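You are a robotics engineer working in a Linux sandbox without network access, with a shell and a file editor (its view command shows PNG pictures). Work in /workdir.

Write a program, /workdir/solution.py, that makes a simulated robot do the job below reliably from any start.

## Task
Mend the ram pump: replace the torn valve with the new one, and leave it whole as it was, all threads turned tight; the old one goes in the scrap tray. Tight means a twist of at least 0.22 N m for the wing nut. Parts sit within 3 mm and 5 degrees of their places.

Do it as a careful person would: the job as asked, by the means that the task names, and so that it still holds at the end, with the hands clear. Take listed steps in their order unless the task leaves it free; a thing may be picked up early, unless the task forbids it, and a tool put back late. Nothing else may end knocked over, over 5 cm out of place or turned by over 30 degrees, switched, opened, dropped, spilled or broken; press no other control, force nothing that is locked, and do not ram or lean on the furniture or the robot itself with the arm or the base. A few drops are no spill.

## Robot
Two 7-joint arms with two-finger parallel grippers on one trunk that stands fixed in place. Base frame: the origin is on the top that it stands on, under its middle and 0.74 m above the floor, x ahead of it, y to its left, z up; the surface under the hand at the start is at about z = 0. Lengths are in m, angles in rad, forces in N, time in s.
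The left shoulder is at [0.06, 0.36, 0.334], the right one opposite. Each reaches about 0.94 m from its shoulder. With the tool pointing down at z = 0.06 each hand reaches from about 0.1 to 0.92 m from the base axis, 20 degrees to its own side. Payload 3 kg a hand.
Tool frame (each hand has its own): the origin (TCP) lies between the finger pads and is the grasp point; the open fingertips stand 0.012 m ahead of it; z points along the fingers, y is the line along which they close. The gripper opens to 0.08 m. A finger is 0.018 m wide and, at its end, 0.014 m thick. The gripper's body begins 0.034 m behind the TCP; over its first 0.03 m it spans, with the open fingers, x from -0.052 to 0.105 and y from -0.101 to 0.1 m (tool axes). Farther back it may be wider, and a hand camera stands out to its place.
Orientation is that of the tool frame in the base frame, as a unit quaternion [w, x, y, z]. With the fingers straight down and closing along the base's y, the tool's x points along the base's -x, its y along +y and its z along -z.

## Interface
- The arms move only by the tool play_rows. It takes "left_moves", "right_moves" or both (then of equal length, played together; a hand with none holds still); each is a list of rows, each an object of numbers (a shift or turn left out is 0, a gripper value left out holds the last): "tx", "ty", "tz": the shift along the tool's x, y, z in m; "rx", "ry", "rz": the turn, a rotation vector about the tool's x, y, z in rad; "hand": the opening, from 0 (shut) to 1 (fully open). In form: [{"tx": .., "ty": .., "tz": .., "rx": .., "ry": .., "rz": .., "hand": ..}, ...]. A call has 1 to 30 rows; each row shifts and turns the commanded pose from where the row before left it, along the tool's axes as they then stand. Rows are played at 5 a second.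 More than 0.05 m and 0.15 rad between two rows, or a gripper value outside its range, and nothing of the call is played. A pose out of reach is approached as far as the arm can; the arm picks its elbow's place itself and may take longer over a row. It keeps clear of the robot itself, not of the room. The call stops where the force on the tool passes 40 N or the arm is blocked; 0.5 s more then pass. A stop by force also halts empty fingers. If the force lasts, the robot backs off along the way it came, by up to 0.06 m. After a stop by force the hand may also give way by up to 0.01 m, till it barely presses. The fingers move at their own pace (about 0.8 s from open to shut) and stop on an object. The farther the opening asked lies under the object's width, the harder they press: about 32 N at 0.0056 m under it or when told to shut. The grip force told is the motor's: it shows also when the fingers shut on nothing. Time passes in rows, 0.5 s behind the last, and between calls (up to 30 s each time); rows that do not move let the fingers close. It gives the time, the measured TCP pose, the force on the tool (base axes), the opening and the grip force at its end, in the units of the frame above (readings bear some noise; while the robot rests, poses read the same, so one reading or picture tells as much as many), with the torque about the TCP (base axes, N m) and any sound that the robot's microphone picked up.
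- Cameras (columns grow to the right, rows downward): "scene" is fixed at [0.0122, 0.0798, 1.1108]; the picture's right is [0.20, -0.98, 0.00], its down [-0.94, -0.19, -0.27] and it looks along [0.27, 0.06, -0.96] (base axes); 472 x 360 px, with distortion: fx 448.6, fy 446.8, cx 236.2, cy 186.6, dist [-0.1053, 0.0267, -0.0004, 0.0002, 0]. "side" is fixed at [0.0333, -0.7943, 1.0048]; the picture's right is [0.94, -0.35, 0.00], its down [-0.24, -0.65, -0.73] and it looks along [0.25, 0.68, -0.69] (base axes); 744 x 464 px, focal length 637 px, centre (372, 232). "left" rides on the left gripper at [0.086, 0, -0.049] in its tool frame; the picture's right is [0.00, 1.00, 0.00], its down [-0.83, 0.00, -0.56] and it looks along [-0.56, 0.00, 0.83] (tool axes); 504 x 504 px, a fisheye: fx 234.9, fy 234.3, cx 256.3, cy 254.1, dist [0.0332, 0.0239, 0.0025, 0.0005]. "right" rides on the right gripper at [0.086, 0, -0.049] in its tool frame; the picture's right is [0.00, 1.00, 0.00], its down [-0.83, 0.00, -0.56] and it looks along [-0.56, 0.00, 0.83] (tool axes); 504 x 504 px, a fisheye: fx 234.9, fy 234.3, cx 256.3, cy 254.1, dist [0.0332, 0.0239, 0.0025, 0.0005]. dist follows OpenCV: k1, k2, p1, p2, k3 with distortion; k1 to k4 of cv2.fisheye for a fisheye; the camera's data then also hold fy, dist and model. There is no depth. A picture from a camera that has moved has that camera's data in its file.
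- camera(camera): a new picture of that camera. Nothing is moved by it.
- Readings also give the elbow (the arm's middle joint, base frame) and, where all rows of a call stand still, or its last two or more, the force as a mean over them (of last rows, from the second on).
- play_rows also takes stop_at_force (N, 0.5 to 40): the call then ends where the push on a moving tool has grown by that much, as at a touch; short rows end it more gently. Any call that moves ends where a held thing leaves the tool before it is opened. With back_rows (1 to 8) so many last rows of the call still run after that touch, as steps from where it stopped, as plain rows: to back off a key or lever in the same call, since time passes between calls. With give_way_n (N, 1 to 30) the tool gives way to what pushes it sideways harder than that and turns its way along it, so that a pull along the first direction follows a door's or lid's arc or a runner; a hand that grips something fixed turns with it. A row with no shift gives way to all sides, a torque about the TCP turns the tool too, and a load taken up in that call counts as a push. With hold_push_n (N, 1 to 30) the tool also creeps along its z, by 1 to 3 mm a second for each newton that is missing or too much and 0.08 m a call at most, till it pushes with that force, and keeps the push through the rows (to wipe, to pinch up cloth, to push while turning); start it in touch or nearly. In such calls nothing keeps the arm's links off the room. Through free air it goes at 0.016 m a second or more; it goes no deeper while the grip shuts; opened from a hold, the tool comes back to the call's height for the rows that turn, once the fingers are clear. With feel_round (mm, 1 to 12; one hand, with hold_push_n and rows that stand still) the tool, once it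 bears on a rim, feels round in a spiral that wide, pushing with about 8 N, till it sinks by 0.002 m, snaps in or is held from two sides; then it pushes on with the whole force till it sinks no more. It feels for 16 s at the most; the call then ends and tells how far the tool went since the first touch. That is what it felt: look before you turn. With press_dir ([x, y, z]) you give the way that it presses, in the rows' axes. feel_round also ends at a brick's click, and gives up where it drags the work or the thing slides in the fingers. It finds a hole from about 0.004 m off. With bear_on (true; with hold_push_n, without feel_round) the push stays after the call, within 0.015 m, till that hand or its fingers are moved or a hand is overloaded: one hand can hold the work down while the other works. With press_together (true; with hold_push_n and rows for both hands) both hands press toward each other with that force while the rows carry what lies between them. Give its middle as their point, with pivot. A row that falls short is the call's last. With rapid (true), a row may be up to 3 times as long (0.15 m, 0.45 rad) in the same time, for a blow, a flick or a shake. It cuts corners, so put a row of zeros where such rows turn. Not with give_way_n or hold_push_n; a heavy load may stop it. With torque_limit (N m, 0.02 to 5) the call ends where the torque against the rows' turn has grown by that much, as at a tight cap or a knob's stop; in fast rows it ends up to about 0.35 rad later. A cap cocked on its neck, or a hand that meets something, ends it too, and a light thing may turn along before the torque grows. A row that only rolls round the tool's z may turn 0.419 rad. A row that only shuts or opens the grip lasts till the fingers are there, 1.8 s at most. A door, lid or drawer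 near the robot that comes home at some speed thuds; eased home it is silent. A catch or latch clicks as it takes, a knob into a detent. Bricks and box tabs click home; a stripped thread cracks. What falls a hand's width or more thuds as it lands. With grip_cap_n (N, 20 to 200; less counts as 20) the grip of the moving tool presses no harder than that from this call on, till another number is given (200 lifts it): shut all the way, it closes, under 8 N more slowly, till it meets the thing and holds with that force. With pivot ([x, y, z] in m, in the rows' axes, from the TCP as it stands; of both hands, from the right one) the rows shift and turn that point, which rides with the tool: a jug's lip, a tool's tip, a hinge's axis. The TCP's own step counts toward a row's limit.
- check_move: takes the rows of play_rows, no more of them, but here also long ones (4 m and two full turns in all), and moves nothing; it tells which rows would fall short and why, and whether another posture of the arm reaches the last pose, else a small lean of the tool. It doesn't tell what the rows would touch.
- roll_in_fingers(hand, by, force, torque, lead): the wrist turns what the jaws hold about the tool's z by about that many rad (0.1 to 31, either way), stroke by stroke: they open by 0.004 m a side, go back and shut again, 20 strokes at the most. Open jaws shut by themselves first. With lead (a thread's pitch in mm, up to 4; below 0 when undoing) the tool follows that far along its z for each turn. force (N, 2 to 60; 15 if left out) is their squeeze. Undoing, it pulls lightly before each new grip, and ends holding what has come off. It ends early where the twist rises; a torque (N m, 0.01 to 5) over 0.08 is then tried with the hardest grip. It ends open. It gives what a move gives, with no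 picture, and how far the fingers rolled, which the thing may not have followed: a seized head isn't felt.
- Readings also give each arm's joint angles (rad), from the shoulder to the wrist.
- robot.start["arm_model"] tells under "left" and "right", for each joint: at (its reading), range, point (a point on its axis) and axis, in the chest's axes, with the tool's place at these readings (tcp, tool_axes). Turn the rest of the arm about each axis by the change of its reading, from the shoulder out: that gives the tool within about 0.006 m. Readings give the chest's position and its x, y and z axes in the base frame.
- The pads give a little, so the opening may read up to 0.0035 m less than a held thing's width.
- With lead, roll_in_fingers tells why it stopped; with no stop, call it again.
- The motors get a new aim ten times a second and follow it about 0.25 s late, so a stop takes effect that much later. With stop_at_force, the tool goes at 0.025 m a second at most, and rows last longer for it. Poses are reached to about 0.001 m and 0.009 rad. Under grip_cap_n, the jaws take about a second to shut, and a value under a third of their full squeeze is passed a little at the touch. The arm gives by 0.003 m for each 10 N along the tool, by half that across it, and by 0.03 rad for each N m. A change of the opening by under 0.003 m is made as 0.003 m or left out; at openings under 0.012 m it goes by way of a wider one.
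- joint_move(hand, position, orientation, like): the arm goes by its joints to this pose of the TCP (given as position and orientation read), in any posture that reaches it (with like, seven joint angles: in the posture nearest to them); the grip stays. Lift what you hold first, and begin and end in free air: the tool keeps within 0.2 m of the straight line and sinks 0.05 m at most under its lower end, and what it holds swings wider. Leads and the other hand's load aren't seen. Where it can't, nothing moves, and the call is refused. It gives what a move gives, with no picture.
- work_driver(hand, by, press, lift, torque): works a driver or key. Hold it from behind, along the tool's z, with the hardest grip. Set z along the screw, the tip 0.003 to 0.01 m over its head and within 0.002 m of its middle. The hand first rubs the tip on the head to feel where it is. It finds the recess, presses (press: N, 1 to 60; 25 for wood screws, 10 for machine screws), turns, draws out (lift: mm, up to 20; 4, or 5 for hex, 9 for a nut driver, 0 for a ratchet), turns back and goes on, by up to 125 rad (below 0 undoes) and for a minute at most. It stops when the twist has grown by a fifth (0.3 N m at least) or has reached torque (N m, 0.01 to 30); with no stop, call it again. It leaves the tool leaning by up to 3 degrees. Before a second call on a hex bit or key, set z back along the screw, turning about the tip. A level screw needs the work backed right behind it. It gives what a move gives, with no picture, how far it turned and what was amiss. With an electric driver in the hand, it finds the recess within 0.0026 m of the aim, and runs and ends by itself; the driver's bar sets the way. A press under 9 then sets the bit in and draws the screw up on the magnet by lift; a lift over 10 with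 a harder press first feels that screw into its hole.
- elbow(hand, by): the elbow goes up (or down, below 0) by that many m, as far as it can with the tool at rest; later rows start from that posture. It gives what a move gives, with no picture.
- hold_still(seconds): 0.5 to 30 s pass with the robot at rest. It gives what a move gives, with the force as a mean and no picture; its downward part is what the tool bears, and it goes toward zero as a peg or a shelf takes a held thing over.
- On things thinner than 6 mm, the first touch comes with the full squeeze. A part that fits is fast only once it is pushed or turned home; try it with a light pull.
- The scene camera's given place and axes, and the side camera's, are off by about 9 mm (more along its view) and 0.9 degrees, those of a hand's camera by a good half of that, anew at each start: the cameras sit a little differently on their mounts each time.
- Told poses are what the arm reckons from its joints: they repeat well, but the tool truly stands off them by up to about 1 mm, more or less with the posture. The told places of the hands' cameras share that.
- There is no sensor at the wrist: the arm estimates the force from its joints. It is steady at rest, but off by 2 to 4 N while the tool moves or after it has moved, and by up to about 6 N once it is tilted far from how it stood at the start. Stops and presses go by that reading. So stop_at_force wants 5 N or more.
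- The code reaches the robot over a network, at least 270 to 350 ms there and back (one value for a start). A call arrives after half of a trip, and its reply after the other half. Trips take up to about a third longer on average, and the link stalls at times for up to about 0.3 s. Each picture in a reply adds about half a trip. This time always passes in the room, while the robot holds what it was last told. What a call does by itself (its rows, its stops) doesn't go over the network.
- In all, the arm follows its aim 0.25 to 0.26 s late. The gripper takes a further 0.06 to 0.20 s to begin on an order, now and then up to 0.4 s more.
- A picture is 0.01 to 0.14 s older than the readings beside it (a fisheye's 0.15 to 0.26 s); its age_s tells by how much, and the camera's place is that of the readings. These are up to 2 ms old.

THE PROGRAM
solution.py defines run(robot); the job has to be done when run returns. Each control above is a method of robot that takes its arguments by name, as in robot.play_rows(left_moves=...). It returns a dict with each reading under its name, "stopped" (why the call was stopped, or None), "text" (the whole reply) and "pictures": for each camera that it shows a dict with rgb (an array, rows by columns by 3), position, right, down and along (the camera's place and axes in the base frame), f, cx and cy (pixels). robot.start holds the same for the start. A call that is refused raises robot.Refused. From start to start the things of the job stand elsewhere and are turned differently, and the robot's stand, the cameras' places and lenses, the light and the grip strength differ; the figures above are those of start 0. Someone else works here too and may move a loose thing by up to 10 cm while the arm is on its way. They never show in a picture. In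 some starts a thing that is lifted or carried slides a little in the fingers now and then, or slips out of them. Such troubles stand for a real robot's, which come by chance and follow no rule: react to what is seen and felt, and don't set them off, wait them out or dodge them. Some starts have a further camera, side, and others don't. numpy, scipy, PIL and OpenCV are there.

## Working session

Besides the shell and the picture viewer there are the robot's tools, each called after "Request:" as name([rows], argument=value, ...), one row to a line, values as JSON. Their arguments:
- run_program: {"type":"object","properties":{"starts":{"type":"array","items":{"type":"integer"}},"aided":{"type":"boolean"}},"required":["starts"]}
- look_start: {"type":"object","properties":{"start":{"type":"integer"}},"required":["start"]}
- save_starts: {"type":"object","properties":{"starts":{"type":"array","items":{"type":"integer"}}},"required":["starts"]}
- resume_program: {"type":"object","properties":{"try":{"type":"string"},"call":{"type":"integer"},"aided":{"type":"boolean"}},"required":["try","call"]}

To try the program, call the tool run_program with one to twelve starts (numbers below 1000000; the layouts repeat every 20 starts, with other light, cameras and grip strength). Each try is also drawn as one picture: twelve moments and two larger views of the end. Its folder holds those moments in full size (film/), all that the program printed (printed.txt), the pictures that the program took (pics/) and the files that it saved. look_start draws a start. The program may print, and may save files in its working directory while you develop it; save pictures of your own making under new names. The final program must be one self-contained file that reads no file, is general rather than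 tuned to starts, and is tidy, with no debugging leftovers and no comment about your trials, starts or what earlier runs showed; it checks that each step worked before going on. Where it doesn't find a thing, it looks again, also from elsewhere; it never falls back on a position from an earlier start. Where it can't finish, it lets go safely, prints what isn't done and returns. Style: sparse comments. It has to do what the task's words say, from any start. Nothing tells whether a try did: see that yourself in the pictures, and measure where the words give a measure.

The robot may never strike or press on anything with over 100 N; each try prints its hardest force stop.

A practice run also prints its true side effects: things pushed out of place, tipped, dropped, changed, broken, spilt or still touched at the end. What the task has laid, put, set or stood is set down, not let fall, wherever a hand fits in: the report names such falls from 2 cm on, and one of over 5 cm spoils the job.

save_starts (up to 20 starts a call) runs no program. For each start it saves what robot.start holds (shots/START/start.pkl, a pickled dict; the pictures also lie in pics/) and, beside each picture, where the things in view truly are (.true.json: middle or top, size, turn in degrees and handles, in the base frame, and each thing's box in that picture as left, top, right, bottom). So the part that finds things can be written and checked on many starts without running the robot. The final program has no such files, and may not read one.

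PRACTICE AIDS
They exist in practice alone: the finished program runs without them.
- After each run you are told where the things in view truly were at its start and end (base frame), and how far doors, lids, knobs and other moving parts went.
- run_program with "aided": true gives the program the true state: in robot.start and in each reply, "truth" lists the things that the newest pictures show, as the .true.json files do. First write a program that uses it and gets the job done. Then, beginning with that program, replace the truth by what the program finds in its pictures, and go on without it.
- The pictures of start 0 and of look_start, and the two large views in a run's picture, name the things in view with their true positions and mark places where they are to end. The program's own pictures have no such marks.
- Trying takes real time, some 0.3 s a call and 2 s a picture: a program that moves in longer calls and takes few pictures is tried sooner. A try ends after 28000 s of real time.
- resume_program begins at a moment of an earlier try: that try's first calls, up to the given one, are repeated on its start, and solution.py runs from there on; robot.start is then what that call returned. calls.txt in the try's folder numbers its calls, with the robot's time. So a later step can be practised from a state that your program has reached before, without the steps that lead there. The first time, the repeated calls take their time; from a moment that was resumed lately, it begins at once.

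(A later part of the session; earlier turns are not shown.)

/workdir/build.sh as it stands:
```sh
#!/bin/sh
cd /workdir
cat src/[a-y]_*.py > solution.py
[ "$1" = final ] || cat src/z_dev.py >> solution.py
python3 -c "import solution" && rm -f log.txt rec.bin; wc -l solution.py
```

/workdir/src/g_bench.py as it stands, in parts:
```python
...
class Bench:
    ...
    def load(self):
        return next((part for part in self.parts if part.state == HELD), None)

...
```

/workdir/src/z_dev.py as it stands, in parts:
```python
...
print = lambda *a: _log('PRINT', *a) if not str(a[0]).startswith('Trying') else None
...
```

```bash
cd /workdir && cat src/h_job.py; cat src/z_dev.py; cat then.py
```

```text
# ---------------------------------------------------------------- the job

LEAD = 1.25 * MM / (2 * np.pi)
TIGHT = 0.6
GOOD = 2
YAWS = np.arange(0, 360, 15) * DEG
AIMS = np.array([(0, 0, 0), (-1.5, 0, 0), (1.5, 0, 0), (-3, 0, 0), (0, 1.5, 0), (0, -1.5, 0)]) * MM
LEANS = np.array([0, 15, -15, 30, -24, 42, 52]) * DEG
STEEP = np.array([-40, 66]) * DEG  # for a tall part, which keeps the hand off the bench


def tips_at(p, yaw, lean):
    """The tool pose whose fingertips reach down to p."""
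    return tool_at(p + (12 * np.cos(lean) + 9 * abs(np.sin(lean))) * MM * UP, yaw, lean)


class Job(Bench):
    scrapped = tight = False

    # ---- taking things

    def holding(self, part):
        return self.arm.width > 0.4 * part.grip.span and self.arm.read('grip_force') > 2

    def check_hold(self, part):
        """Measures how the part lies in the fingers, and whether that is straight enough to fit it."""
        view = self.arm.look()
        if not self.holding(part):
            raise Trouble(f'the {part.name} is not in the hand')
        shape, tool = part.shape, view.tool
        if part.soft:
            squash = inv(part.held[:3, :3]) @ np.diag([1, min(1, view.width / part.grip.span), 1]) @ part.held[:3, :3]
            shape = Shape([c @ squash for c in shape.solids], [(c @ squash, n) for c, n in shape.lines])
        T = refine([view], shape, tool @ part.held, (0.2, 0.5, 0.3, 0.1, 0.3, 0.1), about=tool)
        support = match([view], shape, T)[0]
        pitched = [tool @ frame(turn=(0, a * DEG, 0)) @ part.held for a in range(-48, 49, 8)]
        # In one picture a slide along the fingers looks much like a shift across them, and is far likelier.
        for across, gain in ((0, 0.03), (9, 0.1)):
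            spread = (0.2 + across / 7, 0.3, 1.5, 0.3, 3, 1)
            slid, better = search([view], shape, pitched, (grid(1.5, across, 0, 12) + 0.006 * UP) @ tool[:3, :3].T,
                                  lambda T: refine([view], shape, T, spread, about=tool))
            alike = norm((slid - T)[:3, 3]) < 1.8 * MM and tilt(inv(T) @ slid) < 4 * DEG
            if better > max(support + gain + 0.05 * alike, SURE):
                T, support = slid, better
        if support > SURE:
            part.held = inv(tool) @ T
        off = apply(part.held, part.grips[0].height * UP)
        part.straight = (support > SURE and part.grip is part.grips[0] and tilt(DOWN @ part.held) < 3 * DEG
                         and abs(off[0]) < 3 * MM and abs(off[2]) < 5 * MM)

    def close_on(self, part):
        """Shuts the fingers. Only the part's own standing grip has a sure width."""
        arm, span = self.arm, part.grip.span
        proper = part.grip is part.grips[0]
        arm.grip(0)
        if not (0.55 * span if proper else 4 * MM) < arm.width < span + 4 * MM:
            raise Trouble(f'the fingers missed the {part.name}')
        if not proper:
            part.grip = part.grip._replace(span=arm.width)

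    def take(self, part):
        part.held, part.state, part.fittings = inv(self.arm.pose) @ part.pose, HELD, 0
        part.held[1, 3] = -part.grip.height * part.held[1, 2]

    def grasp(self, part, T):
        if self.arm.touch(T, 8, 3 * MM) and self.arm.miss(T) > 2 * MM:
            raise Trouble(f'the fingers met something at the {part.name}')
        self.arm.move(T, within=0.4 * MM)
        self.close_on(part)

    def pump_yaw(self, part):
        """The hand's yaw for this part: clear of the studs, and easy on the wrist."""
        if part in self.nuts:
            return self.arm.easy_yaw(part.home[:3, 3]) + 90 * DEG
        yaw = heading(self.pump) - (0 if part is self.yoke else 35 * DEG)
        easy = self.arm.easy_yaw(self.pump[:3, 3])
        return easy + wrap(yaw - easy, np.pi)

    def take_off(self, part):
        arm, part.grip = self.arm, part.grips[0]
        if part in self.nuts:
            self.unscrew(part)
        else:
            T = tool_at(apply(part.pose, part.grip.height * UP), self.pump_yaw(part))
            arm.grip(part.grip.opening)
            self.travel(shifted(T, 0.035 * UP), within=0.5 * MM)
            self.grasp(part, T)
        self.take(part)
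        arm.rise(part.lead + 0.012, step=0.005)
        self.check_hold(part)

    def holds(self, part, pose):
        """Ways to grip the part squarely, as it stands or lies. A drawback under GOOD gets the job on."""
        axis, lying = pose[:3, 2], tilt(pose) > 35 * DEG
        grip, points = part.grips[1 if lying else 0], part.points(pose)
        ground = max(points[:, 2].min(), self.table) + 1.3 * MM
        if abs(axis[2]) < np.cos(35 * DEG):
            yaws = np.arctan2(axis[1], axis[0]) + np.array([0, np.pi])
        else:
            yaws = YAWS if part.across is None else heading(pose) + part.across * DEG + np.array([0, np.pi])
        for yaw, lean, slide in itertools.product(yaws, LEANS, part.slides):
            contact = apply(pose, grip.height * UP + slide)
            T = tips_at(np.r_[contact[:2], max(contact[2] - 0.012, ground)], yaw, lean)
            held, inside = inv(T) @ pose, apply(inv(T), points)
            if inside[abs(inside[:, 0] - 0.03) < 0.08, 2].min() < -0.0325:
                continue
            if lying:
                # The hand can lean farther with its camera up than down to stand the part up.
                most = (np.sign(held[0, 2]) * (LEANS if part.small else STEEP)).max()
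                left = max(tilt(DOWN @ held) - most, 0)
                drawback = 2 * left if left < part.topple else GOOD + 2 * max(left - part.rests[0, 0] + 15 * DEG, 0)
            else:
                drawback = 0 if part.last_hold is None else 0.4 * min(norm(rotvec(inv(held) @ part.last_hold)), 1)
                drawback += GOOD * (lean != 0)
            yield Option(T, grip, drawback + GOOD * slide.any())

    def good_hold(self, part, pose, tries):
        return self.choose([option for option in self.holds(part, pose) if option.drawback < GOOD], part, tries)

    def pinches(self, part):
        """Ways to get a small part between the fingers anyhow."""
        points, height = part.points(), 7 * MM
        for yaw, lean, lift in itertools.product(YAWS, LEANS, (1.3 * MM, 6 * MM)):
            across, middle = np.array([-np.sin(yaw), np.cos(yaw), 0]), apply(part.pose, height * UP)
            reach = (points - middle) @ across
            middle += across * (reach.max() + reach.min()) / 2
            T = tips_at(np.r_[middle[:2], max(points[:, 2].min(), self.table) + lift], yaw, lean)
            yield Option(T, Grip(height, np.ptp(reach), np.ptp(reach) + 0.01), GOOD + 1 + 150 * lift)

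    def in_the_way(self, part):
        """A loose part that stands close beside this one and can be taken away, or None."""
        for other in self.known(part):
            points = other.points()
            close = apart(points, foot(part.points())).min() < 0.03 + 0.6 * points[:, 2].max()
            if close and not other.on_pump and other is not self.torn and self.good_hold(other, other.pose, 10):
                return other
        return None

    def pick_up(self, part):
        arm, views = self.arm, []
        part.misses += 1
        option = self.good_hold(part, part.pose, 20)
        other = self.in_the_way(part) if option is None and part.misses < 4 else None
        if other:
            return self.pick_up(other)
        if option is None:
            options = [*self.holds(part, part.pose), *(self.pinches(part) if part.small else ())]
            option = self.choose(options, part) or self.choose(options, part, trim=SPARE)
        if option is None or part.misses % 4 == 0:
            return self.drag(part)
        hold, part.grip = inv(part.pose) @ option.pose, option.grip
        part.tried.append(option.pose)
        arm.grip(part.grip.opening)
        self.travel(option.pose @ frame((0, 0, -0.1)))
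        for back in (0.1, 0.045):
            arm.move(part.pose @ hold @ frame((0, 0, -back)))
            views.append(arm.look())
            self.confirm(part, views)
        self.grasp(part, part.pose @ hold)
        self.take(part)
        arm.rise(0.025, step=0.005)
        self.check_hold(part)
        if self.headroom(arm.pose, self.room()) > 2 * TALL:
            arm.back_off(0.1)
        part.misses, part.tried = 0, []

    def drags(self, part, out):
        """Ways to set the shut fingers on the part and draw it in this direction."""
        points = part.points()
        middle = foot(points)
        if part is self.dome:
            spots = middle + np.outer((0.6, 0.3, 0), out) * min(((points - middle) @ out).min(), 0)
        else:
            spots = middle + part.slides @ part.pose[:3, :3].T
        for spot in spots:
            spot[2] = points[apart(points, spot) < apart(points, spot).min() + 0.008, 2].max()
            ahead = (spot - middle) @ out
            drawback = 15 * ahead if part is self.dome else 5 * abs(ahead - 0.02)
            for yaw, lean, roll in itertools.product(YAWS, LEANS, (0, -20 * DEG, 20 * DEG)):
                T = tool_at(spot, yaw, lean) @ frame(turn=(roll, 0, 0))
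                tips = apply(T, finger_points(0))
                T = shifted(T, spot - foot(tips[tips[:, 2] < tips[:, 2].min() + 0.1 * MM]))
                for length in (0.07, 0.03):
                    yield Option(T, Grip(0, 0, 0), drawback + abs(roll) - 30 * length, length * out)

    def drag(self, part):
        """Draws a part toward the open with the fingertips."""
        arm, room, points = self.arm, self.room(part), part.points()
        part.mishaps += 1
        middle = foot(points)
        costs = room.ways(next(self.parking(part, middle))[0], self.too_near)[0]
        outs = sorted((spin(yaw)[:3, 0] for yaw in YAWS[::2]),
                      key=lambda out: costs[apart(NODES, middle + 0.07 * out).argmin()])
        ground = room.heights[cell(points)].mean()
        outs = [out for out in outs if room.heights[cell(points + 0.03 * out)].mean() < ground + MM][:5] or outs[:1]
        # The map errs on the safe side, so in a tight corner the hand may feel its way a little past it.
        options = (self.choose(self.drags(part, out), part, 30, trim=trim, slack=slack)
                   for trim, slack in ((0, 0), (SPARE, 0.025)) for out in outs)
        option = next(filter(None, options), None)
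        if option is None or part.misses > 12:
            raise Stuck(f'the hand cannot get at the {part.name}')
        part.tried.append(option.pose)
        arm.grip(0)
        self.travel(shifted(option.pose, option.stroke + 0.035 * UP))
        arm.move(shifted(option.pose, 0.035 * UP), step=0.015)
        part.lose(np.r_[(middle + option.stroke)[:2], self.table])
        arm.touch(shifted(option.pose, -0.012 * UP), 6, 1.5 * MM)
        rows = arm.rows(arm.path(arm.pose, [shifted(arm.pose, option.stroke)], 3 * MM))
        arm.play(rows, hold_push_n=7, press_dir=list(-arm.pose[2, :3]))
        arm.rise(0.04)
        arm.grip(FULL_OPENING)

    # ---- putting things down

    def upright(self, part, place, yaw):
        """The tool pose that stands the held part at this place with the hand at this yaw."""
        T = tool_at((0, 0, 0), yaw)
        T = frame(turn=swing((T @ part.held)[:3, 2], UP)) @ T
        return shifted(T, place - (T @ part.held)[:3, 3])

    def underside(self, part, T):
        low = foot(part.points(T @ part.held))
        low[2] = min(low[2], apply(T, finger_points(self.arm.width))[:, 2].min())
        return low

    def stances(self, part, place):
        """Tool poses that bring the held part down on this place."""
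        for yaw in YAWS:
            for T in [self.upright(part, place, yaw)] + [tool_at(place, yaw, lean) for lean in (*LEANS, *STEEP)]:
                yield shifted(T, place - self.underside(part, T))

    def parking(self, part, start):
        """Free places with room for the hand and an open way to them, each with its cost."""
        room = self.room(part)
        others = [other for other in (*self.known(part), self.tray) if other.pose is not None and not other.on_pump]
        heights = room.heights.copy()
        if self.tray in others:
            heights[footprint(self.tray.points())] = 0.028
        for larger, height in ((self.dome, 0.124), (self.yoke, 0.01)):
            if larger is part:
                break
            if larger.on_pump:
                kept, _ = next(self.parking(larger, self.pump[:3, 3]))
                heights[apart(CELLS, kept) < min(larger.radius, 0.05)] = height
        reach, (x, y, _) = apart(NODES, self.arm.shoulder), NODES.T
        lacks = [want - distance(heights > height)[cell(P)] for want, height, P in
                 ((min(part.radius + 0.035, 0.09), 0.006, NODES), (0.09, 0.04, NODES), (0.135, 0.14, room.wrists))]
        lack = np.max(lacks + [0.13 - apart(NODES, other.pose[:3, 3]) for other in others if part is self.dome], axis=0)
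        cost = 80 * lack.clip(0) + 6 * (lack + 0.04).clip(0)
        # A part that rolls or is pushed a little way should still be within reach.
        cost += 10 * np.maximum(0.13 + part.radius - distance(heights >= TALL)[cell(NODES)], reach - 0.68).clip(0)
        cost += 0.25 * room.ways(start, self.too_near)[0] + self.off_pump(NODES)
        cost[(reach < 0.33) | (reach > 0.78) | (x < 0.17) | (y < -0.42) | self.too_near[cell(NODES)]] = np.inf
        for _ in range(4):
            place = NODES[cost.argmin()]
            yield place + self.table * UP, cost.min()
            cost[apart(NODES, place) < 0.1] = np.inf

    def let_go(self, part, state):
        part.pose, part.last_hold, part.held, part.state = self.arm.pose @ part.held, part.held, None, state
        self.arm.grip(part.grip.opening)

    def set_down(self, part, goal):
        arm, ground = self.arm, self.underside(part, goal)[2]
        self.check_hold(part)
        goal = shifted(goal, (ground - self.underside(part, goal)[2]) * UP)
        arm.touch(shifted(goal, 4 * MM * UP), 6, 3 * MM)
        for _ in range(2):
            arm.touch(shifted(goal, -0.008 * UP), 6, MM)
            if self.underside(part, arm.pose)[2] < ground + 3 * MM:
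                break
        self.let_go(part, ASTRAY)
        arm.back_off(0.05)
        part.pose = frame((*part.pose[:2, 3], ground), heading(part.pose) * UP)

    def park(self, part):
        """Sets the part down where it can be gripped well; what cannot be brought upright is laid on its side."""
        def stands(T):
            return tilt(T @ part.held) < part.topple

        def drawback(T):
            angle = tilt(T @ part.held)
            return 6 * angle if stands(T) else 8 + 6 * abs(angle - part.rests[0, 0])

        def sound(option):
            pose = option.pose @ part.held
            if stands(option.pose):
                pose = frame((*pose[:2, 3], self.table), heading(pose) * UP)
            return part.straight and tilt(option.pose @ DOWN) < 3 * DEG or self.good_hold(part, pose, 3)
        options = [Option(T, part.grip, drawback(T) + cost) for place, cost in self.parking(part, self.arm.pose[:3, 3])
< truncated lines 293-475 >
... 3] / LEAD
            tight.append(self.wrench(nut, -max(ahead, 0) - 50 * DEG, TIGHT))
            if self.see_nut(nut, 45) > 2.7 * MM:
                nut.state = PERCHED
                raise Trouble('a wing nut has jammed')
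            if tight[-4:] == [True] * 4:
                self.tight = True
                return
        raise Trouble('the wing nuts do not come tight')

    # ---- the whole of it

    def due(self):
        """The part to be dealt with next and what to do with it; whatever belongs above it is parked first."""
        part = next((part for part in self.parts[1:] if part.state != SEATED), None) if self.scrapped else self.torn
        if part is not None and part not in self.nuts:
            for above in self.parts[:max(1, self.parts.index(part)):-1]:
                if above.state != PARKED:
                    return above, self.park
        return part, self.discard if part is self.torn else self.fit

    def retrieve(self, part):
        """Finds a lost part. One that stands well to hand may stay where it is."""
        self.hunt(part)
        if part is self.yoke and self.dome.on_pump and not part.on_pump and not self.seen_on_pump(self.dome):
            self.dome.lose()
        if part.state == ASTRAY and tilt(part.pose) < 3 * DEG and self.good_hold(part, part.pose, 3):
            part.state = PARKED

    def advance(self):
        """Takes the next step; tells whether the job is done."""
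        part, deliver = self.due()
        lost = [other for other in self.parts if other.state == LOST]
        if not self.stocked:
            self.take_stock()
        elif self.load:
            (deliver if self.load is part else self.park)(self.load)
        elif lost:
            self.retrieve(lost[0])
        elif part:
            self.unwind()
            (self.take_off if part.on_pump else self.pick_up)(part)
        elif not self.tight:
            self.tighten()
        else:
            views = self.circle(self.pump[:3, 3], 0.27)
            self.seen_in_place(self.dome, views)
            self.seen_in_place(self.yoke, views)
            self.climb(0.36)
            return True
        return False

    def recover(self):
        """After a mishap: keeps a part that is still in the hand, else backs away to look at things anew."""
        arm, part = self.arm, self.load or self.due()[0]
        if part is not None:
            part.mishaps += 1
            if part.state == HELD and self.holding(part) and not arm.touch(shifted(arm.pose, 0.03 * UP), 15):
                self.unwind()
                return self.check_hold(part)
            if part.state != LOST:
                place = np.r_[(arm.pose if part.state == HELD else part.pose)[:2, 3], self.table]
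                part.lose(place if part.state in (ASTRAY, PARKED) or self.off_pump(place) > 0 else None)
        arm.grip(max(arm.width, part.grip.opening if part and part.grip else 0.056))
        with contextlib.suppress(Trouble):
            arm.back_off(0.04)

    def mend(self):
        step, mishaps = self.advance, 0
        for _ in range(160):
            try:
                if step():
                    return
                step = self.advance
            except Trouble as trouble:
                print('Trying again:', trouble)
                step, mishaps = self.recover, mishaps + 1
                if mishaps > 40:
                    break
        raise Stuck('too much keeps going wrong')

    def undone(self):
        if not self.stocked:
            return ['the work was not begun']
        return ([f'the {part.name} is not in its place' for part in self.parts[1:] if part.state != SEATED]
                + ['the torn valve is not in the scrap tray'] * (not self.scrapped)
                + ['the wing nuts are not tightened'] * (not self.tight))

    def withdraw(self):
        """Puts down what is in the hand, on the spot if it cannot be parked, and takes the hand clear."""
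        arm = self.arm
        for _ in range(3):
            with contextlib.suppress(Trouble):
                self.recover()
                if self.load:
                    self.park(self.load)
            if not self.load:
                break
        with contextlib.suppress(Trouble):
            if self.load:
                arm.touch(shifted(arm.pose, (self.table - arm.pose[2, 3]) * UP))
                self.let_go(self.load, ASTRAY)
                arm.back_off(0.05)
            self.climb(0.36)


def run(robot):
    job = Job(robot)
    try:
        job.mend()
        print('The pump is mended.')
    except Stuck as reason:
        print('Giving up:', reason)
        for item in job.undone():
            print('Not done:', item)
        job.withdraw()


# ======================= development harness (never shipped) =======================
import pickle as _pk, time as _tm, traceback as _tb, builtins as _bi, os as _os, json as _js
_f = open('log.txt', 'w'); _rec = open('rec.bin', 'wb'); _S = dict(n=0, depth=0, truth={}, clock=0, job=None, pics=0, step=0, q=0, trouble=0)
_CFG = _js.load(open('/workdir/cfg.json')) if _os.path.exists('/workdir/cfg.json') else {}
np.set_printoptions(precision=1, suppress=True, linewidth=250)
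def _log(*a): _bi.print('%4d %4.0f' % (_S['n'], _S['clock']), ' ' * _S['depth'], *a, file=_f, flush=True)
def _p(T): return 'None' if T is None else '(%.1f %.1f %.1f y%.0f t%.1f)' % (*(T[:3, 3] * 1e3), heading(T) / DEG, tilt(T) / DEG)
def _h(T): return 'held(%.1f %.1f %.1f lean %.1f %.1f)' % (*(T[:3, 3] * 1e3), np.arctan2(T[0, 2], -T[2, 2]) / DEG, np.arcsin(T[1, 2]) / DEG)
_NAMES = {'wing nut': 'wing nut', 'yoke': 'yoke bar', 'air dome': 'air dome', 'torn valve': 'torn', 'new valve': 'new valve', 'scrap tray': 'scrap tray'}
def _true(part, T):
    c = [t for t in _S.get('now') or [] if _NAMES[part.name] in t['name'] and 'centre' in t]
    if not c or T is None: return ''
    mid = apply(T, (0, 0, part.shape.points[:, 2].max() / 2)); t = min(c, key=lambda t: norm(mid - t['centre']))
    return 'TRUE-est %s tilt %s/%.0f' % ((np.array(t['centre']) - mid) * 1e3, t.get('tilt'), tilt(T) / DEG)
print = lambda *a: _log('PRINT', *a) if not str(a[0]).startswith('Trying') else None
def _tool_of(r):
    p = r['cam']; R = Rotation.from_matrix(np.array([p[k] for k in ('right', 'down', 'along')]).T @ MOUNT[:3, :3].T).as_matrix()
    return frame(p['position'] - R @ (r['lever'] if r.get('lever') is not None else MOUNT[:3, 3]), R)
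class _Stop(Exception): pass
class _Proxy:
    def __init__(s, r): s.r = r; s.start = r.start; s.Refused = r.Refused
    def __getattr__(s, name):
        def call(**k):
            _S['n'] += 1; r = getattr(s.r, name)(**k); _S['clock'] = r.get('clock', _S['clock'])
            if name == 'camera':
                _S['now'] = r.get('truth'); p = dict(r['pictures'][k['camera']]); p.pop('rgb'); j = _S['job']
                _pk.dump(dict(lever=np.linalg.lstsq(j.arm.levers[:, :6], j.arm.levers[:, 6], rcond=None)[0][:3] if len(j.arm.levers) > 3 else None, n=_S['n'], cam=p, truth=r.get('truth'), width=j.arm.width, mount=j.arm.mount.copy(), pump=j.pump, tray=j.tray.pose,
                              parts=[(q.name, q.pose, q.held, q.state) for q in j.parts], stack=[f.name for f in _tb.extract_stack()][-9:]), _rec); _rec.flush()
                for t in r.get('truth') or []:
                    if t['name'] in ('tin oiler', 'leaflet', 'scrap tray', 'new valve'):
                        c = np.array(t.get('centre', t.get('top'))); o = _S['truth'].get(t['name']); _S['truth'][t['name']] = c
                        if o is not None and norm(o - c) > 0.004 and (t['name'] != 'new valve' or j.fresh.held is None and j.fresh.last_hold is None): _log('!! MOVED', t['name'], o * 1e3, c * 1e3)
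            elif name == 'joint_move': _log('!! UNWIND', (np.array(r['right_joint angles']) * 100).astype(int), r['stopped'])
            elif name == 'play_rows':
                extra = [l for l in r['text'].split('\n') if l and not l.startswith(('left', 'right', 'chest', 'clock', 'truth'))]
                o = {a: b for a, b in k.items() if 'moves' not in a}
                extra = [e for e in extra if not e.startswith('stops so far')]
                if r['stopped'] or o or any('sound' in e or 'hear' in e or 'short' in e for e in extra):
                    _log('.', o, 'z%.1f' % (r['right_position'][2] * 1e3), 'F', r['right_force'], 'Mz', r['right_moment'][2], 'w', r['right_width'], ' | '.join(extra).replace('(right hand): the force on the tool changed by as much as was asked', 'TOUCH').split('; the commanded')[0][:200])
            return r
        return call
def _wrap(name, show=None, enter=False):
    f = getattr(Job, name, None)
    if f is None: return
    def g(self, *a, **k):
        part = a[0] if a and isinstance(a[0], Part) else None
        if enter: _log('>', name, part.name if part else ''); _S['depth'] += 1
        try: r = f(self, *a, **k)
        except Trouble as e:
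            if not getattr(e, 'seen', 0):
                _log('!! TROUBLE in', name, ':', str(e)[:130], '| q%.2f tool' % _S['q'], _p(self.arm.pose), 'w', self.arm.width, (self.arm.read('joint angles') * 100).astype(int)); e.seen = 1; _S['trouble'] += 1
                if _S['trouble'] > _CFG.get('troubles', 6): raise _Stop()
            raise
        finally: _S['depth'] -= enter
        if show and (name != 'choose' or r): _log(name, show(self, part, r))
        return r
    setattr(Job, name, g)
for _n in ('take_off', 'pick_up', 'fit', 'discard', 'recover', 'screw', 'tighten', 'drag'): _wrap(_n, None, True)
_wrap('park', lambda j, p, r: _p(p.pose), True)
_wrap('hunt', lambda j, p, r: '%s %s %s' % (_p(p.pose), p.state, _true(p, p.pose)), True)
_wrap('locate', lambda j, p, r: '%s q%.2f at %s %s' % (r is not None, _S['q'], _p(_S['T']), _true(p, _S['T'])))
_wrap('seen_on_pump', lambda j, p, r: '%s q%.2f' % (r, _S['q']))
_wrap('confirm', lambda j, p, r: '%s q%.2f %s' % (p.name, _S['q'], _true(p, p.pose)))
_wrap('find_pump', lambda j, p, r: '%s mount %s fingers %.2f' % (_p(j.pump), (j.arm.mount - MOUNT)[:3, 3] * 1e3, np.mean([_match([v], finger_lines(v.width), v.tool, None)[0] for v in r])))
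_wrap('choose', lambda j, p, r: (r or '') and '%s open %.0f db %.1f' % (j.arm.split(r.pose) * np.r_[1e3, 1e3, 1e3, [1 / DEG] * 4], r.grip.opening * 1e3, r.drawback))
_wrap('check_hold', lambda j, p, r: '%s q%.2f alt %.2f %s %s w%.1f %s' % (_h(p.held), _S['m'], _S['q'], _h(inv(j.arm.pose) @ _S['T']), 'ok' if p.straight else 'CROOKED', j.arm.width * 1e3, _true(p, j.arm.pose @ p.held)))
_wrap('close_on', lambda j, p, r: 'w%.1f g%.0f F%s' % (j.arm.width * 1e3, j.arm.read('grip_force'), j.arm.read('force')))
_wrap('see_nut', lambda j, p, r: 'h%.2f y%.1f q%.2f %s' % (r * 1e3, heading(p.pose) / DEG, _S['q'], _true(p, p.pose)))
_wrap('is_free', lambda j, p, r: '%s F%s' % (r, j.arm.read('force')))
_wrap('wrench', lambda j, p, r: '%s y%.1f h%.2f' % (r, heading(p.pose) / DEG, (p.pose - p.home)[2, 3] * 1e3))
_wrap('lower_home', lambda j, p, r: 'off home %s F%s' % (((j.arm.pose @ p.held)[:3, 3] - p.home[:3, 3]) * 1e3, j.arm.read('force')))
_search, _match = search, match
def search(*a, **k):
    m = _S.get('m'); r = _search(*a, **k); _S['T'], _S['q'] = r; _S['m'] = m; return r
def match(*a, **k):
    r = _match(*a, **k); _S['m'] = r[0]; return r
_init, _advance, _stock, _travel = Job.__init__, Job.advance, Job.take_stock, Job.travel
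_KEYS = ('pose', 'home', 'held', 'last_hold', 'last_place', 'state', 'straight', 'mishaps')
def _new(self, robot):
    _init(self, robot); _S['job'] = self
    _S['rng'] = np.random.default_rng([_CFG.get('seed', 0), int(robot.start['pictures']['scene']['rgb'].sum())] if 'state' not in _CFG else _CFG.get('seed', 0))
def _adv(self):
    _S['step'] += 1
    if _S['step'] > _CFG.get('last', 999): raise _Stop()
    _log('J', (self.arm.read('joint angles') * 100).astype(int))
    if self.stocked: _pk.dump(dict(pump=self.pump, fixed=self.fixed.astype(np.float16), table=self.table, mount=self.arm.mount, offsets=self.arm.offsets, levers=self.arm.levers, scrapped=self.scrapped, tight=self.tight,
                  parts=[{k: getattr(q, k) for k in _KEYS} | {'grip': q.grip and tuple(q.grip)} for q in self.parts + [self.tray]]), open('state_%d.pkl' % _S['n'], 'wb'))
    return _advance(self)
def _st(self):
    if 'state' not in _CFG: return _stock(self)
    self.stocked = True; d = _pk.load(open(_CFG['state'], 'rb')); _S['n'] = int(_CFG['state'].split('_')[-1][:-4])
    self.pump, self.fixed, self.table, self.arm.offsets, self.scrapped, self.tight = d['pump'], d['fixed'].astype(float).round(3), d['table'], d['offsets'], d['scrapped'], d['tight']; self.arm.mount[:] = d['mount']
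    self.arm.levers = d.get('levers', np.vstack([np.eye(3, 7, 3), 99 * np.c_[np.eye(3, 6), MOUNT[:3, 3]]]))
    for q, s in zip(self.parts + [self.tray], d['parts']):
        for k in _KEYS: setattr(q, k, s[k])
        q.grip = s['grip'] and (q.grips[0] if s['grip'] == tuple(q.grips[0]) else Grip(*s['grip']))
    import glob
    base = _CFG.get('base', _os.path.dirname(_CFG['state'])); f = open(base + '/rec.bin', 'rb'); self.first_views = []
    for name in sorted(p for p in glob.glob(base + '/pics/*_right.png') if '/000' not in p)[:4]:
        r = _pk.load(f); self.first_views.append(View(dict(r['cam'], rgb=cv2.imread(name)[..., ::-1].copy()), _tool_of(r), r['width'], self.arm.mount))
    if 'then' in _CFG: exec(open(_CFG['then']).read(), dict(globals(), self=self))
def _tv(self, goal, within=2 * MM):
    part = self.load
    if part and apart(self.arm.pose[:3, 3], goal[:3, 3]) > 0.12 and (self.off_pump(self.arm.pose[:3, 3]) == 0 or self.off_pump(goal[:3, 3]) == 0):
        key = (self.parts.index(part), self.scrapped)
        if key not in _S.setdefault('dropped', set()) and part.name in _CFG.get('which', part.name) and _S['rng'].random() < _CFG.get('drop', 0):
            poses = self.route(goal, self.room()) or [goal]; poses = self.arm.path(self.arm.pose, poses, 0.02)[1:]
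            ok = [k for k, T in enumerate(poses) if _CFG.get('near', [0, 1])[0] <= apart(T[:3, 3], self.pump[:3, 3]) <= _CFG.get('near', [0, 1])[1]] or [len(poses) // 2]
            k = ok[_S['rng'].integers(len(ok))]; rows = self.arm.rows([self.arm.pose] + poses[:k + 3]); rows[max(k - 2, 0)]['hand'] = min(1, (self.arm.width + 0.012) / 0.08)
            _S['dropped'].add(key); self.arm.must(rows); self.arm.grip(0); _S['trouble'] -= 1
            _log('INJECTED drop', part.name, _p(poses[k])); raise Trouble('injected')
        _S['dropped'].add(key)
    _travel(self, goal, within)
Job.__init__, Job.advance, Job.take_stock, Job.travel = _new, _adv, _st, _tv
_run = run
def run(robot):
    t0 = _tm.process_time()
    try: _run(_Proxy(robot))
    except _Stop: _log('STOPPED by harness')
    except Exception: _log(_tb.format_exc()); raise
    _log('END cpu %.0f' % (_tm.process_time() - t0))
self.tight=False
self.nuts[1].lose(np.array([*_CFG['at'],self.table]))
```

```bash
cd /workdir && sed -n 285,480p src/h_job.py
```

```text
            return 6 * angle if stands(T) else 8 + 6 * abs(angle - part.rests[0, 0])

        def sound(option):
            pose = option.pose @ part.held
            if stands(option.pose):
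                pose = frame((*pose[:2, 3], self.table), heading(pose) * UP)
            return part.straight and tilt(option.pose @ DOWN) < 3 * DEG or self.good_hold(part, pose, 3)
        options = [Option(T, part.grip, drawback(T) + cost) for place, cost in self.parking(part, self.arm.pose[:3, 3])
                   for T in self.stances(part, place)]
        option = self.choose(options, part, accept=sound) or self.choose(options, part)
        if option is None:
            raise Trouble(f'there is no place for the {part.name}')
        upright, place = stands(option.pose), self.underside(part, option.pose)
        self.travel(shifted(option.pose, 0.03 * UP))
        self.set_down(part, option.pose)
        if upright:
            self.confirm(part, [self.arm.look()])
            part.state, part.mishaps = PARKED, 0
        else:
            part.lose(place)

    def discard(self, part):
        tray = self.tray
        if tray.state == LOST:
            self.hunt(tray)
        option = self.choose([Option(T, part.grip, 4 * abs(x)) for x in (0, -0.025, 0.025)
                              for T in self.stances(part, apply(tray.pose, (x, 0, 0.004)))], part)
        if option is None:
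            raise Trouble('there is no room for the hand at the scrap tray')
        hold = inv(tray.pose) @ option.pose
        for height in (0.07, 0.04):
            self.travel(shifted(tray.pose @ hold, height * UP))
            self.confirm(tray, [self.arm.look()])
        self.set_down(part, tray.pose @ hold)
        place = part.pose[:3, 3]
        part.pose = self.locate(part, [self.arm.look(), *self.circle(place, 0.12)], place)
        if part.pose is None or (abs(apply(inv(tray.pose), foot(part.points()))) > [0.055, 0.04, 0.01]).any():
            part.lose(place)
            raise Trouble(f'the {part.name} is not in the tray')
        self.scrapped = True

    def lower_home(self, part):
        """Slides the held part down onto its pin, ring or studs. Each try aims a little differently."""
        arm, aim = self.arm, frame(AIMS[part.tries % len(AIMS)])
        place = part.home[:3, 3] + (7.5 * MM * UP if part in self.nuts else 0)

        def goal(height):
            return self.upright(part, place + height * UP, self.pump_yaw(part)) @ aim

        def short():
            return arm.pose[2, 3] - goal(0)[2, 3]
        self.travel(goal(part.lead + 0.012), within=0.5 * MM)
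        self.check_hold(part)
        if not part.straight:
            raise Trouble(f'the {part.name} has slid in the fingers')
        part.tries += 1
        arm.move(goal(part.lead + 0.003), within=0.25 * MM)
        touched = arm.touch(goal(-0.006), 7, 1.5 * MM)
        if short() > 1.5 * MM:
            arm.play([{}] * 5, hold_push_n=8, feel_round=3)
        self.check_hold(part)
        if not touched or short() > (1.8 if part in self.nuts else 2.5) * MM:
            raise Trouble(f'the {part.name} did not go home')

    def fit(self, part):
        part.fittings += 1
        if not part.straight or part.fittings > 2:
            return self.park(part)
        self.lower_home(part)
        if part in self.nuts:
            return self.screw(part)
        self.let_go(part, PERCHED)
        self.arm.rise(0.04, step=0.02)
        self.seen_in_place(part, [self.arm.look()])

    def seen_in_place(self, part, views):
        part.pose = part.home
        self.confirm(part, views)
        if apart(part.pose[:3, 3], part.home[:3, 3]) > 2.5 * MM:
            part.lose()
            raise Trouble(f'the {part.name} is off its place')
        part.pose, part.state, part.mishaps = part.home, SEATED, 0

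    # ---- the wing nuts

    def see_nut(self, nut, spread=15):
        """Measures the turn of a nut on its stud, and returns its height. Its pose keeps a running mean of that."""
        view = self.arm.look()
        for reach in (spread, 90):
            poses = [nut.pose @ spin(a * DEG) for a in range(-reach, reach + 1, 5)]
            T, support = search([view], NUT, poses, grid(0.5, 0, 0, 2),
                                lambda T: refine([view], NUT, T, (0.1, 0.1, 1, 0, 0, 4)), blur=1, tries=2)
            if support > SURE:
                break
        else:
            nut.lose()
            raise Trouble('a wing nut is not on its stud')
        z = nut.pose[2, 3] + LEAD * wrap(heading(T) - heading(nut.pose), np.pi)
        nut.pose = frame((*nut.home[:2, 3], z + 0.2 * (T[2, 3] - z)), heading(T) * UP)
        return T[2, 3] - nut.home[2, 3]

    def roll(self, angle, pace=0.4):
        n = int(abs(angle) / pace) + 1
        return [dict(rz=float(-angle / n))] * n

    def face_nut(self, nut, way, across):
        """Turns the open hand to a yaw from which it can turn the nut this way; returns how far it can."""
        arm = self.arm
        easy = arm.easy_yaw(nut.home[:3, 3])
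        yaw = easy - way * 65 * DEG + wrap(heading(nut.pose) + across - easy + way * 65 * DEG, np.pi)
        if abs(yaw - arm.split(arm.pose)[6]) > 8 * DEG:
            arm.must(self.roll(yaw - arm.split(arm.pose)[6]))
        arm.move(tool_at(nut.pose[:3, 3] + nut.grip.height * UP, yaw), within=0.8 * MM)
        return easy + way * 90 * DEG - yaw

    def wind(self, nut, way):
        turn = self.face_nut(nut, way, 90 * DEG)
        self.close_on(nut)
        self.turn_held(nut, turn)

    def turn_held(self, nut, turn, press=0.0):
        self.arm.must([dict(tz=float(press - LEAD * turn / 2))] + self.roll(turn))
        nut.pose = shifted(nut.pose @ spin(turn), LEAD * turn * UP)

    def is_free(self):
        z = self.arm.pose[2, 3]
        self.arm.must([dict(tz=-3 * MM)])
        return self.arm.pose[2, 3] - z > 1.6 * MM

    def wrench(self, nut, turn, torque):
        """Turns the nut by its hub, the wings bearing on the fingers. Tells whether the torque came up."""
        arm, way = self.arm, np.sign(turn)
        room = self.face_nut(nut, way, 0)
        arm.grip(0)
        if abs(arm.width - 0.016) > 3 * MM:
            raise Trouble('the fingers missed a wing nut')
        start = arm.split(arm.pose)[6]
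        stopped = arm.play(self.roll(way * min(abs(turn), abs(room)), 0.11), torque_limit=torque)
        turned = arm.split(arm.pose)[6] - start
        nut.pose = shifted(nut.pose @ spin(turned), LEAD * turned * UP)
        arm.grip(nut.grip.opening)
        self.face_nut(nut, way, 90 * DEG)
        return 'torque' in (stopped or '')

    def reach_nut(self, nut):
        arm, nut.grip = self.arm, nut.grips[0]
        arm.grip(nut.grip.opening)
        easy = arm.easy_yaw(nut.home[:3, 3])
        self.travel(tool_at(nut.home[:3, 3] + 0.06 * UP, easy + wrap(heading(nut.pose) + 90 * DEG - easy, np.pi)))
        height = self.see_nut(nut, 90)
        arm.move(tool_at(nut.pose[:3, 3] + nut.grip.height * UP, arm.split(arm.pose)[6]), step=0.015)
        return height

    def unscrew(self, nut):
        nut.state, self.tight = PERCHED, False
        if self.reach_nut(nut) < 1 * MM:
            self.wrench(nut, 90 * DEG, 2.5 * TIGHT)
            self.see_nut(nut, 45)
        for _ in range(24):
            self.face_nut(nut, 1, 90 * DEG)
            height = self.see_nut(nut)
            self.wind(nut, 1)
            held = inv(self.arm.pose) @ nut.pose
            if height > 4.5 * MM and self.is_free():
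                nut.pose = self.arm.pose @ held
                return
            self.arm.grip(nut.grip.opening)
        raise Trouble('a wing nut does not come off')

    def screw(self, nut):
        nut.pose = self.arm.pose @ nut.held
        self.turn_held(nut, -np.pi, 0.5 * MM)
        if self.is_free():
            raise Trouble('a wing nut did not take the thread')
        nut.held, nut.state = None, PERCHED
        for _ in range(24):
            self.arm.grip(nut.grip.opening)
            self.face_nut(nut, -1, 90 * DEG)
            if self.see_nut(nut) < 1 * MM:
                nut.state = SEATED
                return
            self.wind(nut, -1)
        raise Trouble('a wing nut does not run down')

    def tighten(self):
        """Turns the nuts by turns, keeping the yoke level, until each has twice over stood the torque."""
        pair, tight = sorted(self.nuts, key=lambda nut: -nut.pose[2, 3]), []
        for nut, other in (pair, pair[::-1]) * 10:
            self.unwind()
            self.reach_nut(nut)
            ahead = (nut.pose - other.pose)[2, 3] / LEAD
            tight.append(self.wrench(nut, -max(ahead, 0) - 50 * DEG, TIGHT))
            if self.see_nut(nut, 45) > 2.7 * MM:
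                nut.state = PERCHED
                raise Trouble('a wing nut has jammed')
            if tight[-4:] == [True] * 4:
```

```bash
cd /workdir && ls runs/054_start333 | head -60; tail -30 runs/054_start333/log.txt | cut -c1-200; tail -5 runs/053_start333/calls.txt | cut -c1-200; cat runs/053_start333/printed.txt
```

```text
calls.txt
film
film.png
log.txt
pics
printed.txt
rec.bin
solution.py
state_1054.pkl
state_191.pkl
state_204.pkl
state_333.pkl
state_338.pkl
state_356.pkl
state_372.pkl
state_388.pkl
state_405.pkl
state_424.pkl
state_436.pkl
state_446.pkl
state_459.pkl
state_472.pkl
state_507.pkl
state_527.pkl
state_548.pkl
state_561.pkl
state_565.pkl
state_597.pkl
state_616.pkl
state_633.pkl
state_650.pkl
state_67.pkl
state_670.pkl
state_690.pkl
state_799.pkl
state_819.pkl
state_951.pkl
 957 1392   see_nut h0.41 y108.6 q0.71 TRUE-est [-0.  -0.3 -0.2] tilt 0/0
 962 1402   . {'torque_limit': 0.6} z207.8 F [-3.1, 2.8, 1.0] Mz -0.03 w 0.0162 
 965 1406   wrench False y18.6 h0.41
 967 1407   see_nut h0.71 y17.7 q0.75 TRUE-est [-0.  -0.3  0.1] tilt 0/0
 973 1414   see_nut h0.02 y-66.9 q0.64 TRUE-est [ 0.  -0.3 -0.7] tilt 0/0
 979 1424   . {'torque_limit': 0.6} z207.1 F [-1.4, 2.9, 0.7] Mz -0.11 w 0.0162 
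 983 1429   wrench False y-117.2 h0.00
 985 1430   see_nut h-0.16 y-116.7 q0.77 TRUE-est [ 0.  -0.3 -0.4] tilt 0/0
 988 1436   !! UNWIND [ 41 -56  12 228   7 141  51] None
 993 1444   see_nut h0.08 y18.9 q0.71 TRUE-est [-0.  -0.3  0.1] tilt 0/0
 998 1457   . {'torque_limit': 0.6} z207.5 F [1.8, 2.5, -0.7] Mz -0.06 w 0.0157 stopped in row 24 (right hand): the torque grew by the amount asked
1002 1462   wrench True y-118.8 h-0.09
1004 1463   see_nut h-0.03 y-89.9 q0.74 TRUE-est [-0.  -0.3 -0.5] tilt 0/0
1010 1468   see_nut h-0.09 y-116.2 q0.71 TRUE-est [ 0.  -0.3 -0.4] tilt 0/0
1016 1478   . {'torque_limit': 0.6} z207.1 F [-0.3, 3.3, 0.0] Mz 0.02 w 0.0157 stopped in row 7 (right hand): the torque grew by the amount asked
1019 1483   wrench True y-151.6 h-0.16
1021 1484   see_nut h-0.22 y-119.2 q0.73 TRUE-est [ 0.  -0.3 -0.4] tilt 0/0
1027 1490   see_nut h-0.03 y-90.4 q0.73 TRUE-est [-0.  -0.3 -0.5] tilt 0/0
1032 1499   . {'torque_limit': 0.6} z206.1 F [-0.6, 2.1, 1.5] Mz 0.08 w 0.0157 stopped in row 7 (right hand): the torque grew by the amount asked
1035 1503   wrench True y-125.8 h-0.13
1037 1504   see_nut h-0.09 y-93.8 q0.74 TRUE-est [-0.  -0.3 -0.4] tilt 0/0
1043 1510   see_nut h-0.28 y-119.0 q0.72 TRUE-est [ 0.  -0.3 -0.4] tilt 0/0
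1048 1518   . {'torque_limit': 0.6} z207.0 F [-4.2, 0.9, -0.5] Mz 0.01 w 0.0157 stopped in row 6 (right hand): the torque grew by the amount asked
1052 1523   wrench True y-151.4 h-0.23
1054 1524   see_nut h-0.17 y-119.6 q0.72 TRUE-est [ 0.  -0.3 -0.3] tilt 0/0
1054 1524  J [ 84  24  36 211 -12  80 -79]
1071 1546  confirm air dome q0.75 TRUE-est [0.4 0.2 0. ] tilt 0/0
1071 1546  confirm yoke q0.69 TRUE-est [-0.3 -0.2  0. ] tilt 0/0
1073 1548  PRINT The pump is mended.
1073 1548  END cpu 50
778 1112.1 s camera
779 1123.5 s play_rows
780 1125.0 s play_rows
781 1125.3 s check_move
782 1127.2 s play_rows
Trying again: the fingers missed the wing nut
Giving up: the hand cannot get at the wing nut
Not done: the wing nut is not in its place
Not done: the wing nuts are not tightened
```

```bash
cd /workdir && echo '{"troubles":20,"last":40,"state":"/workdir/runs/054_start333/state_1054.pkl","then":"/workdir/then.py","at":[0.6,0.12]}' > cfg.json && ./build.sh && python3 - <<'E'
import pickle,numpy as np
d=pickle.load(open('runs/054_start333/state_1054.pkl','rb'))
print(d['pump'][:3,3]); 
for p in d['parts']: print(p['state'], None if p['pose'] is None else p['pose'][:3,3].round(3))
E
```

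```text
1789 solution.py
[ 2.69990509e-01  1.20334189e-01 -2.31370122e-05]
astray [ 0.308 -0.226  0.005]
seated [0.27 0.12 0.07]
seated [0.27 0.12 0.07]
seated [0.27  0.12  0.182]
seated [0.27  0.065 0.192]
seated [0.27  0.175 0.192]
astray [ 0.308 -0.227 -0.   ]
```

Request:
resume_program(try="053_start333", call=782, aided=true)

```text
start 333: the program ran to its end; ended at 1707 s after 421 calls; force stops 0; side effects: none; picture: runs/058_start333/film.png
truly, at the start (base frame, m): new valve middle [0.132, -0.074, 0.011], turned 72.0 degrees; air dome middle [0.27, 0.12, 0.132], turned -90.0 degrees; yoke bar middle [0.27, 0.12, 0.187], turned -90.0 degrees; wing nut middle [0.27, 0.175, 0.202], turned -90.0 degrees; wing nut middle [0.27, 0.065, 0.202], turned -90.0 degrees; ram scrap top [0.307, -0.225, 0.004], turned -97.0 degrees; leaflet middle [0.482, 0.517, 0.133], turned -106.0 degrees
truly, at the end (base frame, m): air dome middle [0.269, 0.121, 0.132], turned -90.0 degrees; yoke bar middle [0.27, 0.12, 0.187], turned -90.0 degrees; wing nut middle [0.27, 0.175, 0.202], turned -130.0 degrees; wing nut middle [0.27, 0.065, 0.203], turned -90.0 degrees; torn valve middle [0.307, -0.227, 0.015], turned -114.0 degrees; ram scrap top [0.307, -0.225, 0.004], turned -97.0 degrees; tin oiler middle [0.4, -0.08, 0.088], turned -86.0 degrees; leaflet middle [0.482, 0.517, 0.133], turned -106.0 degrees
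```

```bash
cd /workdir && grep -v "see_nut\|close_on\|wrench\| J " runs/058_start333/log.txt | cut -c1-190 | head -60
```

```text
1054    0  > hunt wing nut
1070 1146   locate False q0.05 at (615.9 139.0 7.5 y-55 t52.3) TRUE-est [67.3 26.1 -2.9] tilt 0/52
1102 1187   locate True q0.55 at (681.1 156.7 -0.4 y134 t0.5) TRUE-est [0.  0.2 0.9] tilt 0/0
1102 1187  hunt (680.8 156.8 -0.0 y134 t0.0) astray TRUE-est [0.2 0.2 0.5] tilt 0/0
1102 1187  > pick_up wing nut
1103 1187   choose [680.8 156.8  15.9   0.  -24.    0.    0. ] open 40 db 3.2
1109 1200   confirm wing nut q0.53 TRUE-est [0.6 0.6 0.5] tilt 0/0
1112 1202   confirm wing nut q0.58 TRUE-est [0.3 0.3 0.5] tilt 0/0
1113 1207   . {'stop_at_force': 8} z15.7 F [-1.6, 0.9, 1.7] Mz 0.03 w 0.0398 
1120 1215   check_hold held(4.7 0.1 18.7 lean -39.8 -0.0) q0.22 alt 0.44 held(4.6 0.4 18.7 lean -39.9 -0.1) CROOKED w15.1 TRUE-est [-6.9 -0.3  4.2] tilt 1/15
1121 1218  > fit wing nut
1121 1218   > park wing nut
1122 1218    choose [495.8 161.3  15.    0.    0.   -0.  163.3] open 56 db 0.0
1124 1218    choose [497.6 158.5  21.2  20.8  12.   -0.  120. ] open 40 db 2.4
1129 1229    check_hold held(4.5 0.1 18.2 lean -39.7 -0.0) q0.51 alt 0.53 held(2.2 0.3 19.8 lean -39.5 -0.0) CROOKED w15.1 TRUE-est [ 3.9 -6.   3.3] tilt 1/16
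1130 1232    . {'stop_at_force': 6} z24.3 F [-1.3, 1.3, -0.4] Mz 0.07 w 0.0151 
1131 1235    . {'stop_at_force': 6} z15.8 F [-0.2, 1.9, 0.8] Mz 0.18 w 0.0151 stopped in row 12 TOUCH
1135 1239    !! TROUBLE in confirm : the wing nut is not where it should be | q0.30 tool (507.3 141.3 61.1 y-60 t156.1) w 0.0403 [  17   88   65  178  -15   54 -135]
1135 1239  > recover 
1137 1242  > hunt wing nut
1153 1262   locate True q0.56 at (498.2 157.7 -0.2 y99 t0.3) TRUE-est [-0.2 -0.8  0.7] tilt 0/0
1153 1262  hunt (498.2 157.8 -0.0 y99 t0.0) astray TRUE-est [-0.2 -0.8  0.5] tilt 0/0
1154 1262  choose [498.2 157.8  15.   -0.    0.    0.  188.7] open 56 db 0.4
1154 1262  > pick_up wing nut
1155 1262   choose [498.2 157.8  15.    0.   -0.    0.    8.7] open 56 db 0.4
1161 1274   confirm wing nut q0.55 TRUE-est [ 0.4 -0.9  0.5] tilt 0/0
1164 1277   confirm wing nut q0.60 TRUE-est [ 0.2 -0.8  0.5] tilt 0/0
1165 1282   . {'stop_at_force': 8} z15.4 F [-1.3, 1.6, -0.5] Mz 0.05 w 0.0563 
1173 1290   check_hold held(-0.1 -0.2 15.0 lean -0.2 0.2) q0.62 alt 0.61 held(-1.4 -0.0 15.7 lean 0.5 0.2) ok w39.2 TRUE-est [ 0.4  0.  -0.2] tilt 1/0
1173 1290  > fit wing nut
1183 1307   check_hold held(-0.1 -0.2 14.9 lean -0.1 0.2) q0.72 alt 0.72 held(0.1 -0.1 14.8 lean 0.1 0.0) ok w39.2 TRUE-est [-0.3 -1.1 -0.4] tilt 2/1
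1188 1314   . {'stop_at_force': 7} z215.0 F [-1.3, 0.7, 0.1] Mz 0.14 w 0.0392 stopped in row 6 TOUCH
1190 1315   check_hold held(-0.1 -0.2 15.1 lean -0.1 0.2) q0.73 alt 0.74 held(-2.2 -0.2 16.6 lean 0.4 0.1) ok w39.2 TRUE-est [-0.4 -0.8 -0.3] tilt 0/0
1190 1315   lower_home off home [0.4 0.5 7.8] F[-1.1  0.8  0.1]
1190 1315   > screw wing nut
1192 1319    is_free False F[-2.6  4.5 -6.6]
1287 1458  > tighten 
1298 1479   . {'torque_limit': 0.6} z207.5 F [-0.4, 1.4, 0.3] Mz -0.08 w 0.0162 
1314 1499   . {'torque_limit': 0.6} z207.4 F [-1.4, 2.1, 0.0] Mz -0.05 w 0.0162 
1332 1524   . {'torque_limit': 0.6} z206.6 F [-0.1, 2.7, -1.1] Mz -0.11 w 0.0162 
1348 1546   . {'torque_limit': 0.6} z207.3 F [-0.7, 1.6, 2.4] Mz 0.03 w 0.0162 
1364 1566   . {'torque_limit': 0.6} z207.0 F [-1.7, 0.2, 0.8] Mz 0.19 w 0.0157 
1381 1588   . {'torque_limit': 0.6} z206.9 F [0.1, 5.9, 1.3] Mz 0.27 w 0.0157 
1399 1611   . {'torque_limit': 0.6} z206.5 F [-0.4, 4.7, 1.8] Mz -0.04 w 0.0157 stopped in row 8 (right hand): the torque grew by the amount asked
1415 1634   . {'torque_limit': 0.6} z206.1 F [-0.3, 2.3, 0.5] Mz -0.21 w 0.0157 stopped in row 9 (right hand): the torque grew by the amount asked
1433 1655   . {'torque_limit': 0.6} z206.3 F [0.9, 1.2, 1.4] Mz 0.05 w 0.0154 stopped in row 9 (right hand): the torque grew by the amount asked
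1449 1676   . {'torque_limit': 0.6} z206.7 F [0.4, 1.3, 0.3] Mz -0.06 w 0.0157 stopped in row 7 (right hand): the torque grew by the amount asked
1473 1704  confirm air dome q0.75 TRUE-est [-0.4  0.2  0. ] tilt 0/0
1473 1704  confirm yoke q0.69 TRUE-est [-0.  -0.3  0. ] tilt 0/0
1475 1707  PRINT The pump is mended.
1475 1707  END cpu 26
```

```bash
cd /workdir && echo '{"troubles":20,"last":120}' > cfg.json && ./build.sh final && awk 'length>120{print FILENAME": "FNR}' solution.py; cp solution.py final_v7.py; mkdir -p old/v7 && cp src/* old/v7/; python3 -m pyflakes solution.py 2>/dev/null; grep -n "open(\|pickle\|truth" solution.py
```

```text
1666 solution.py
```

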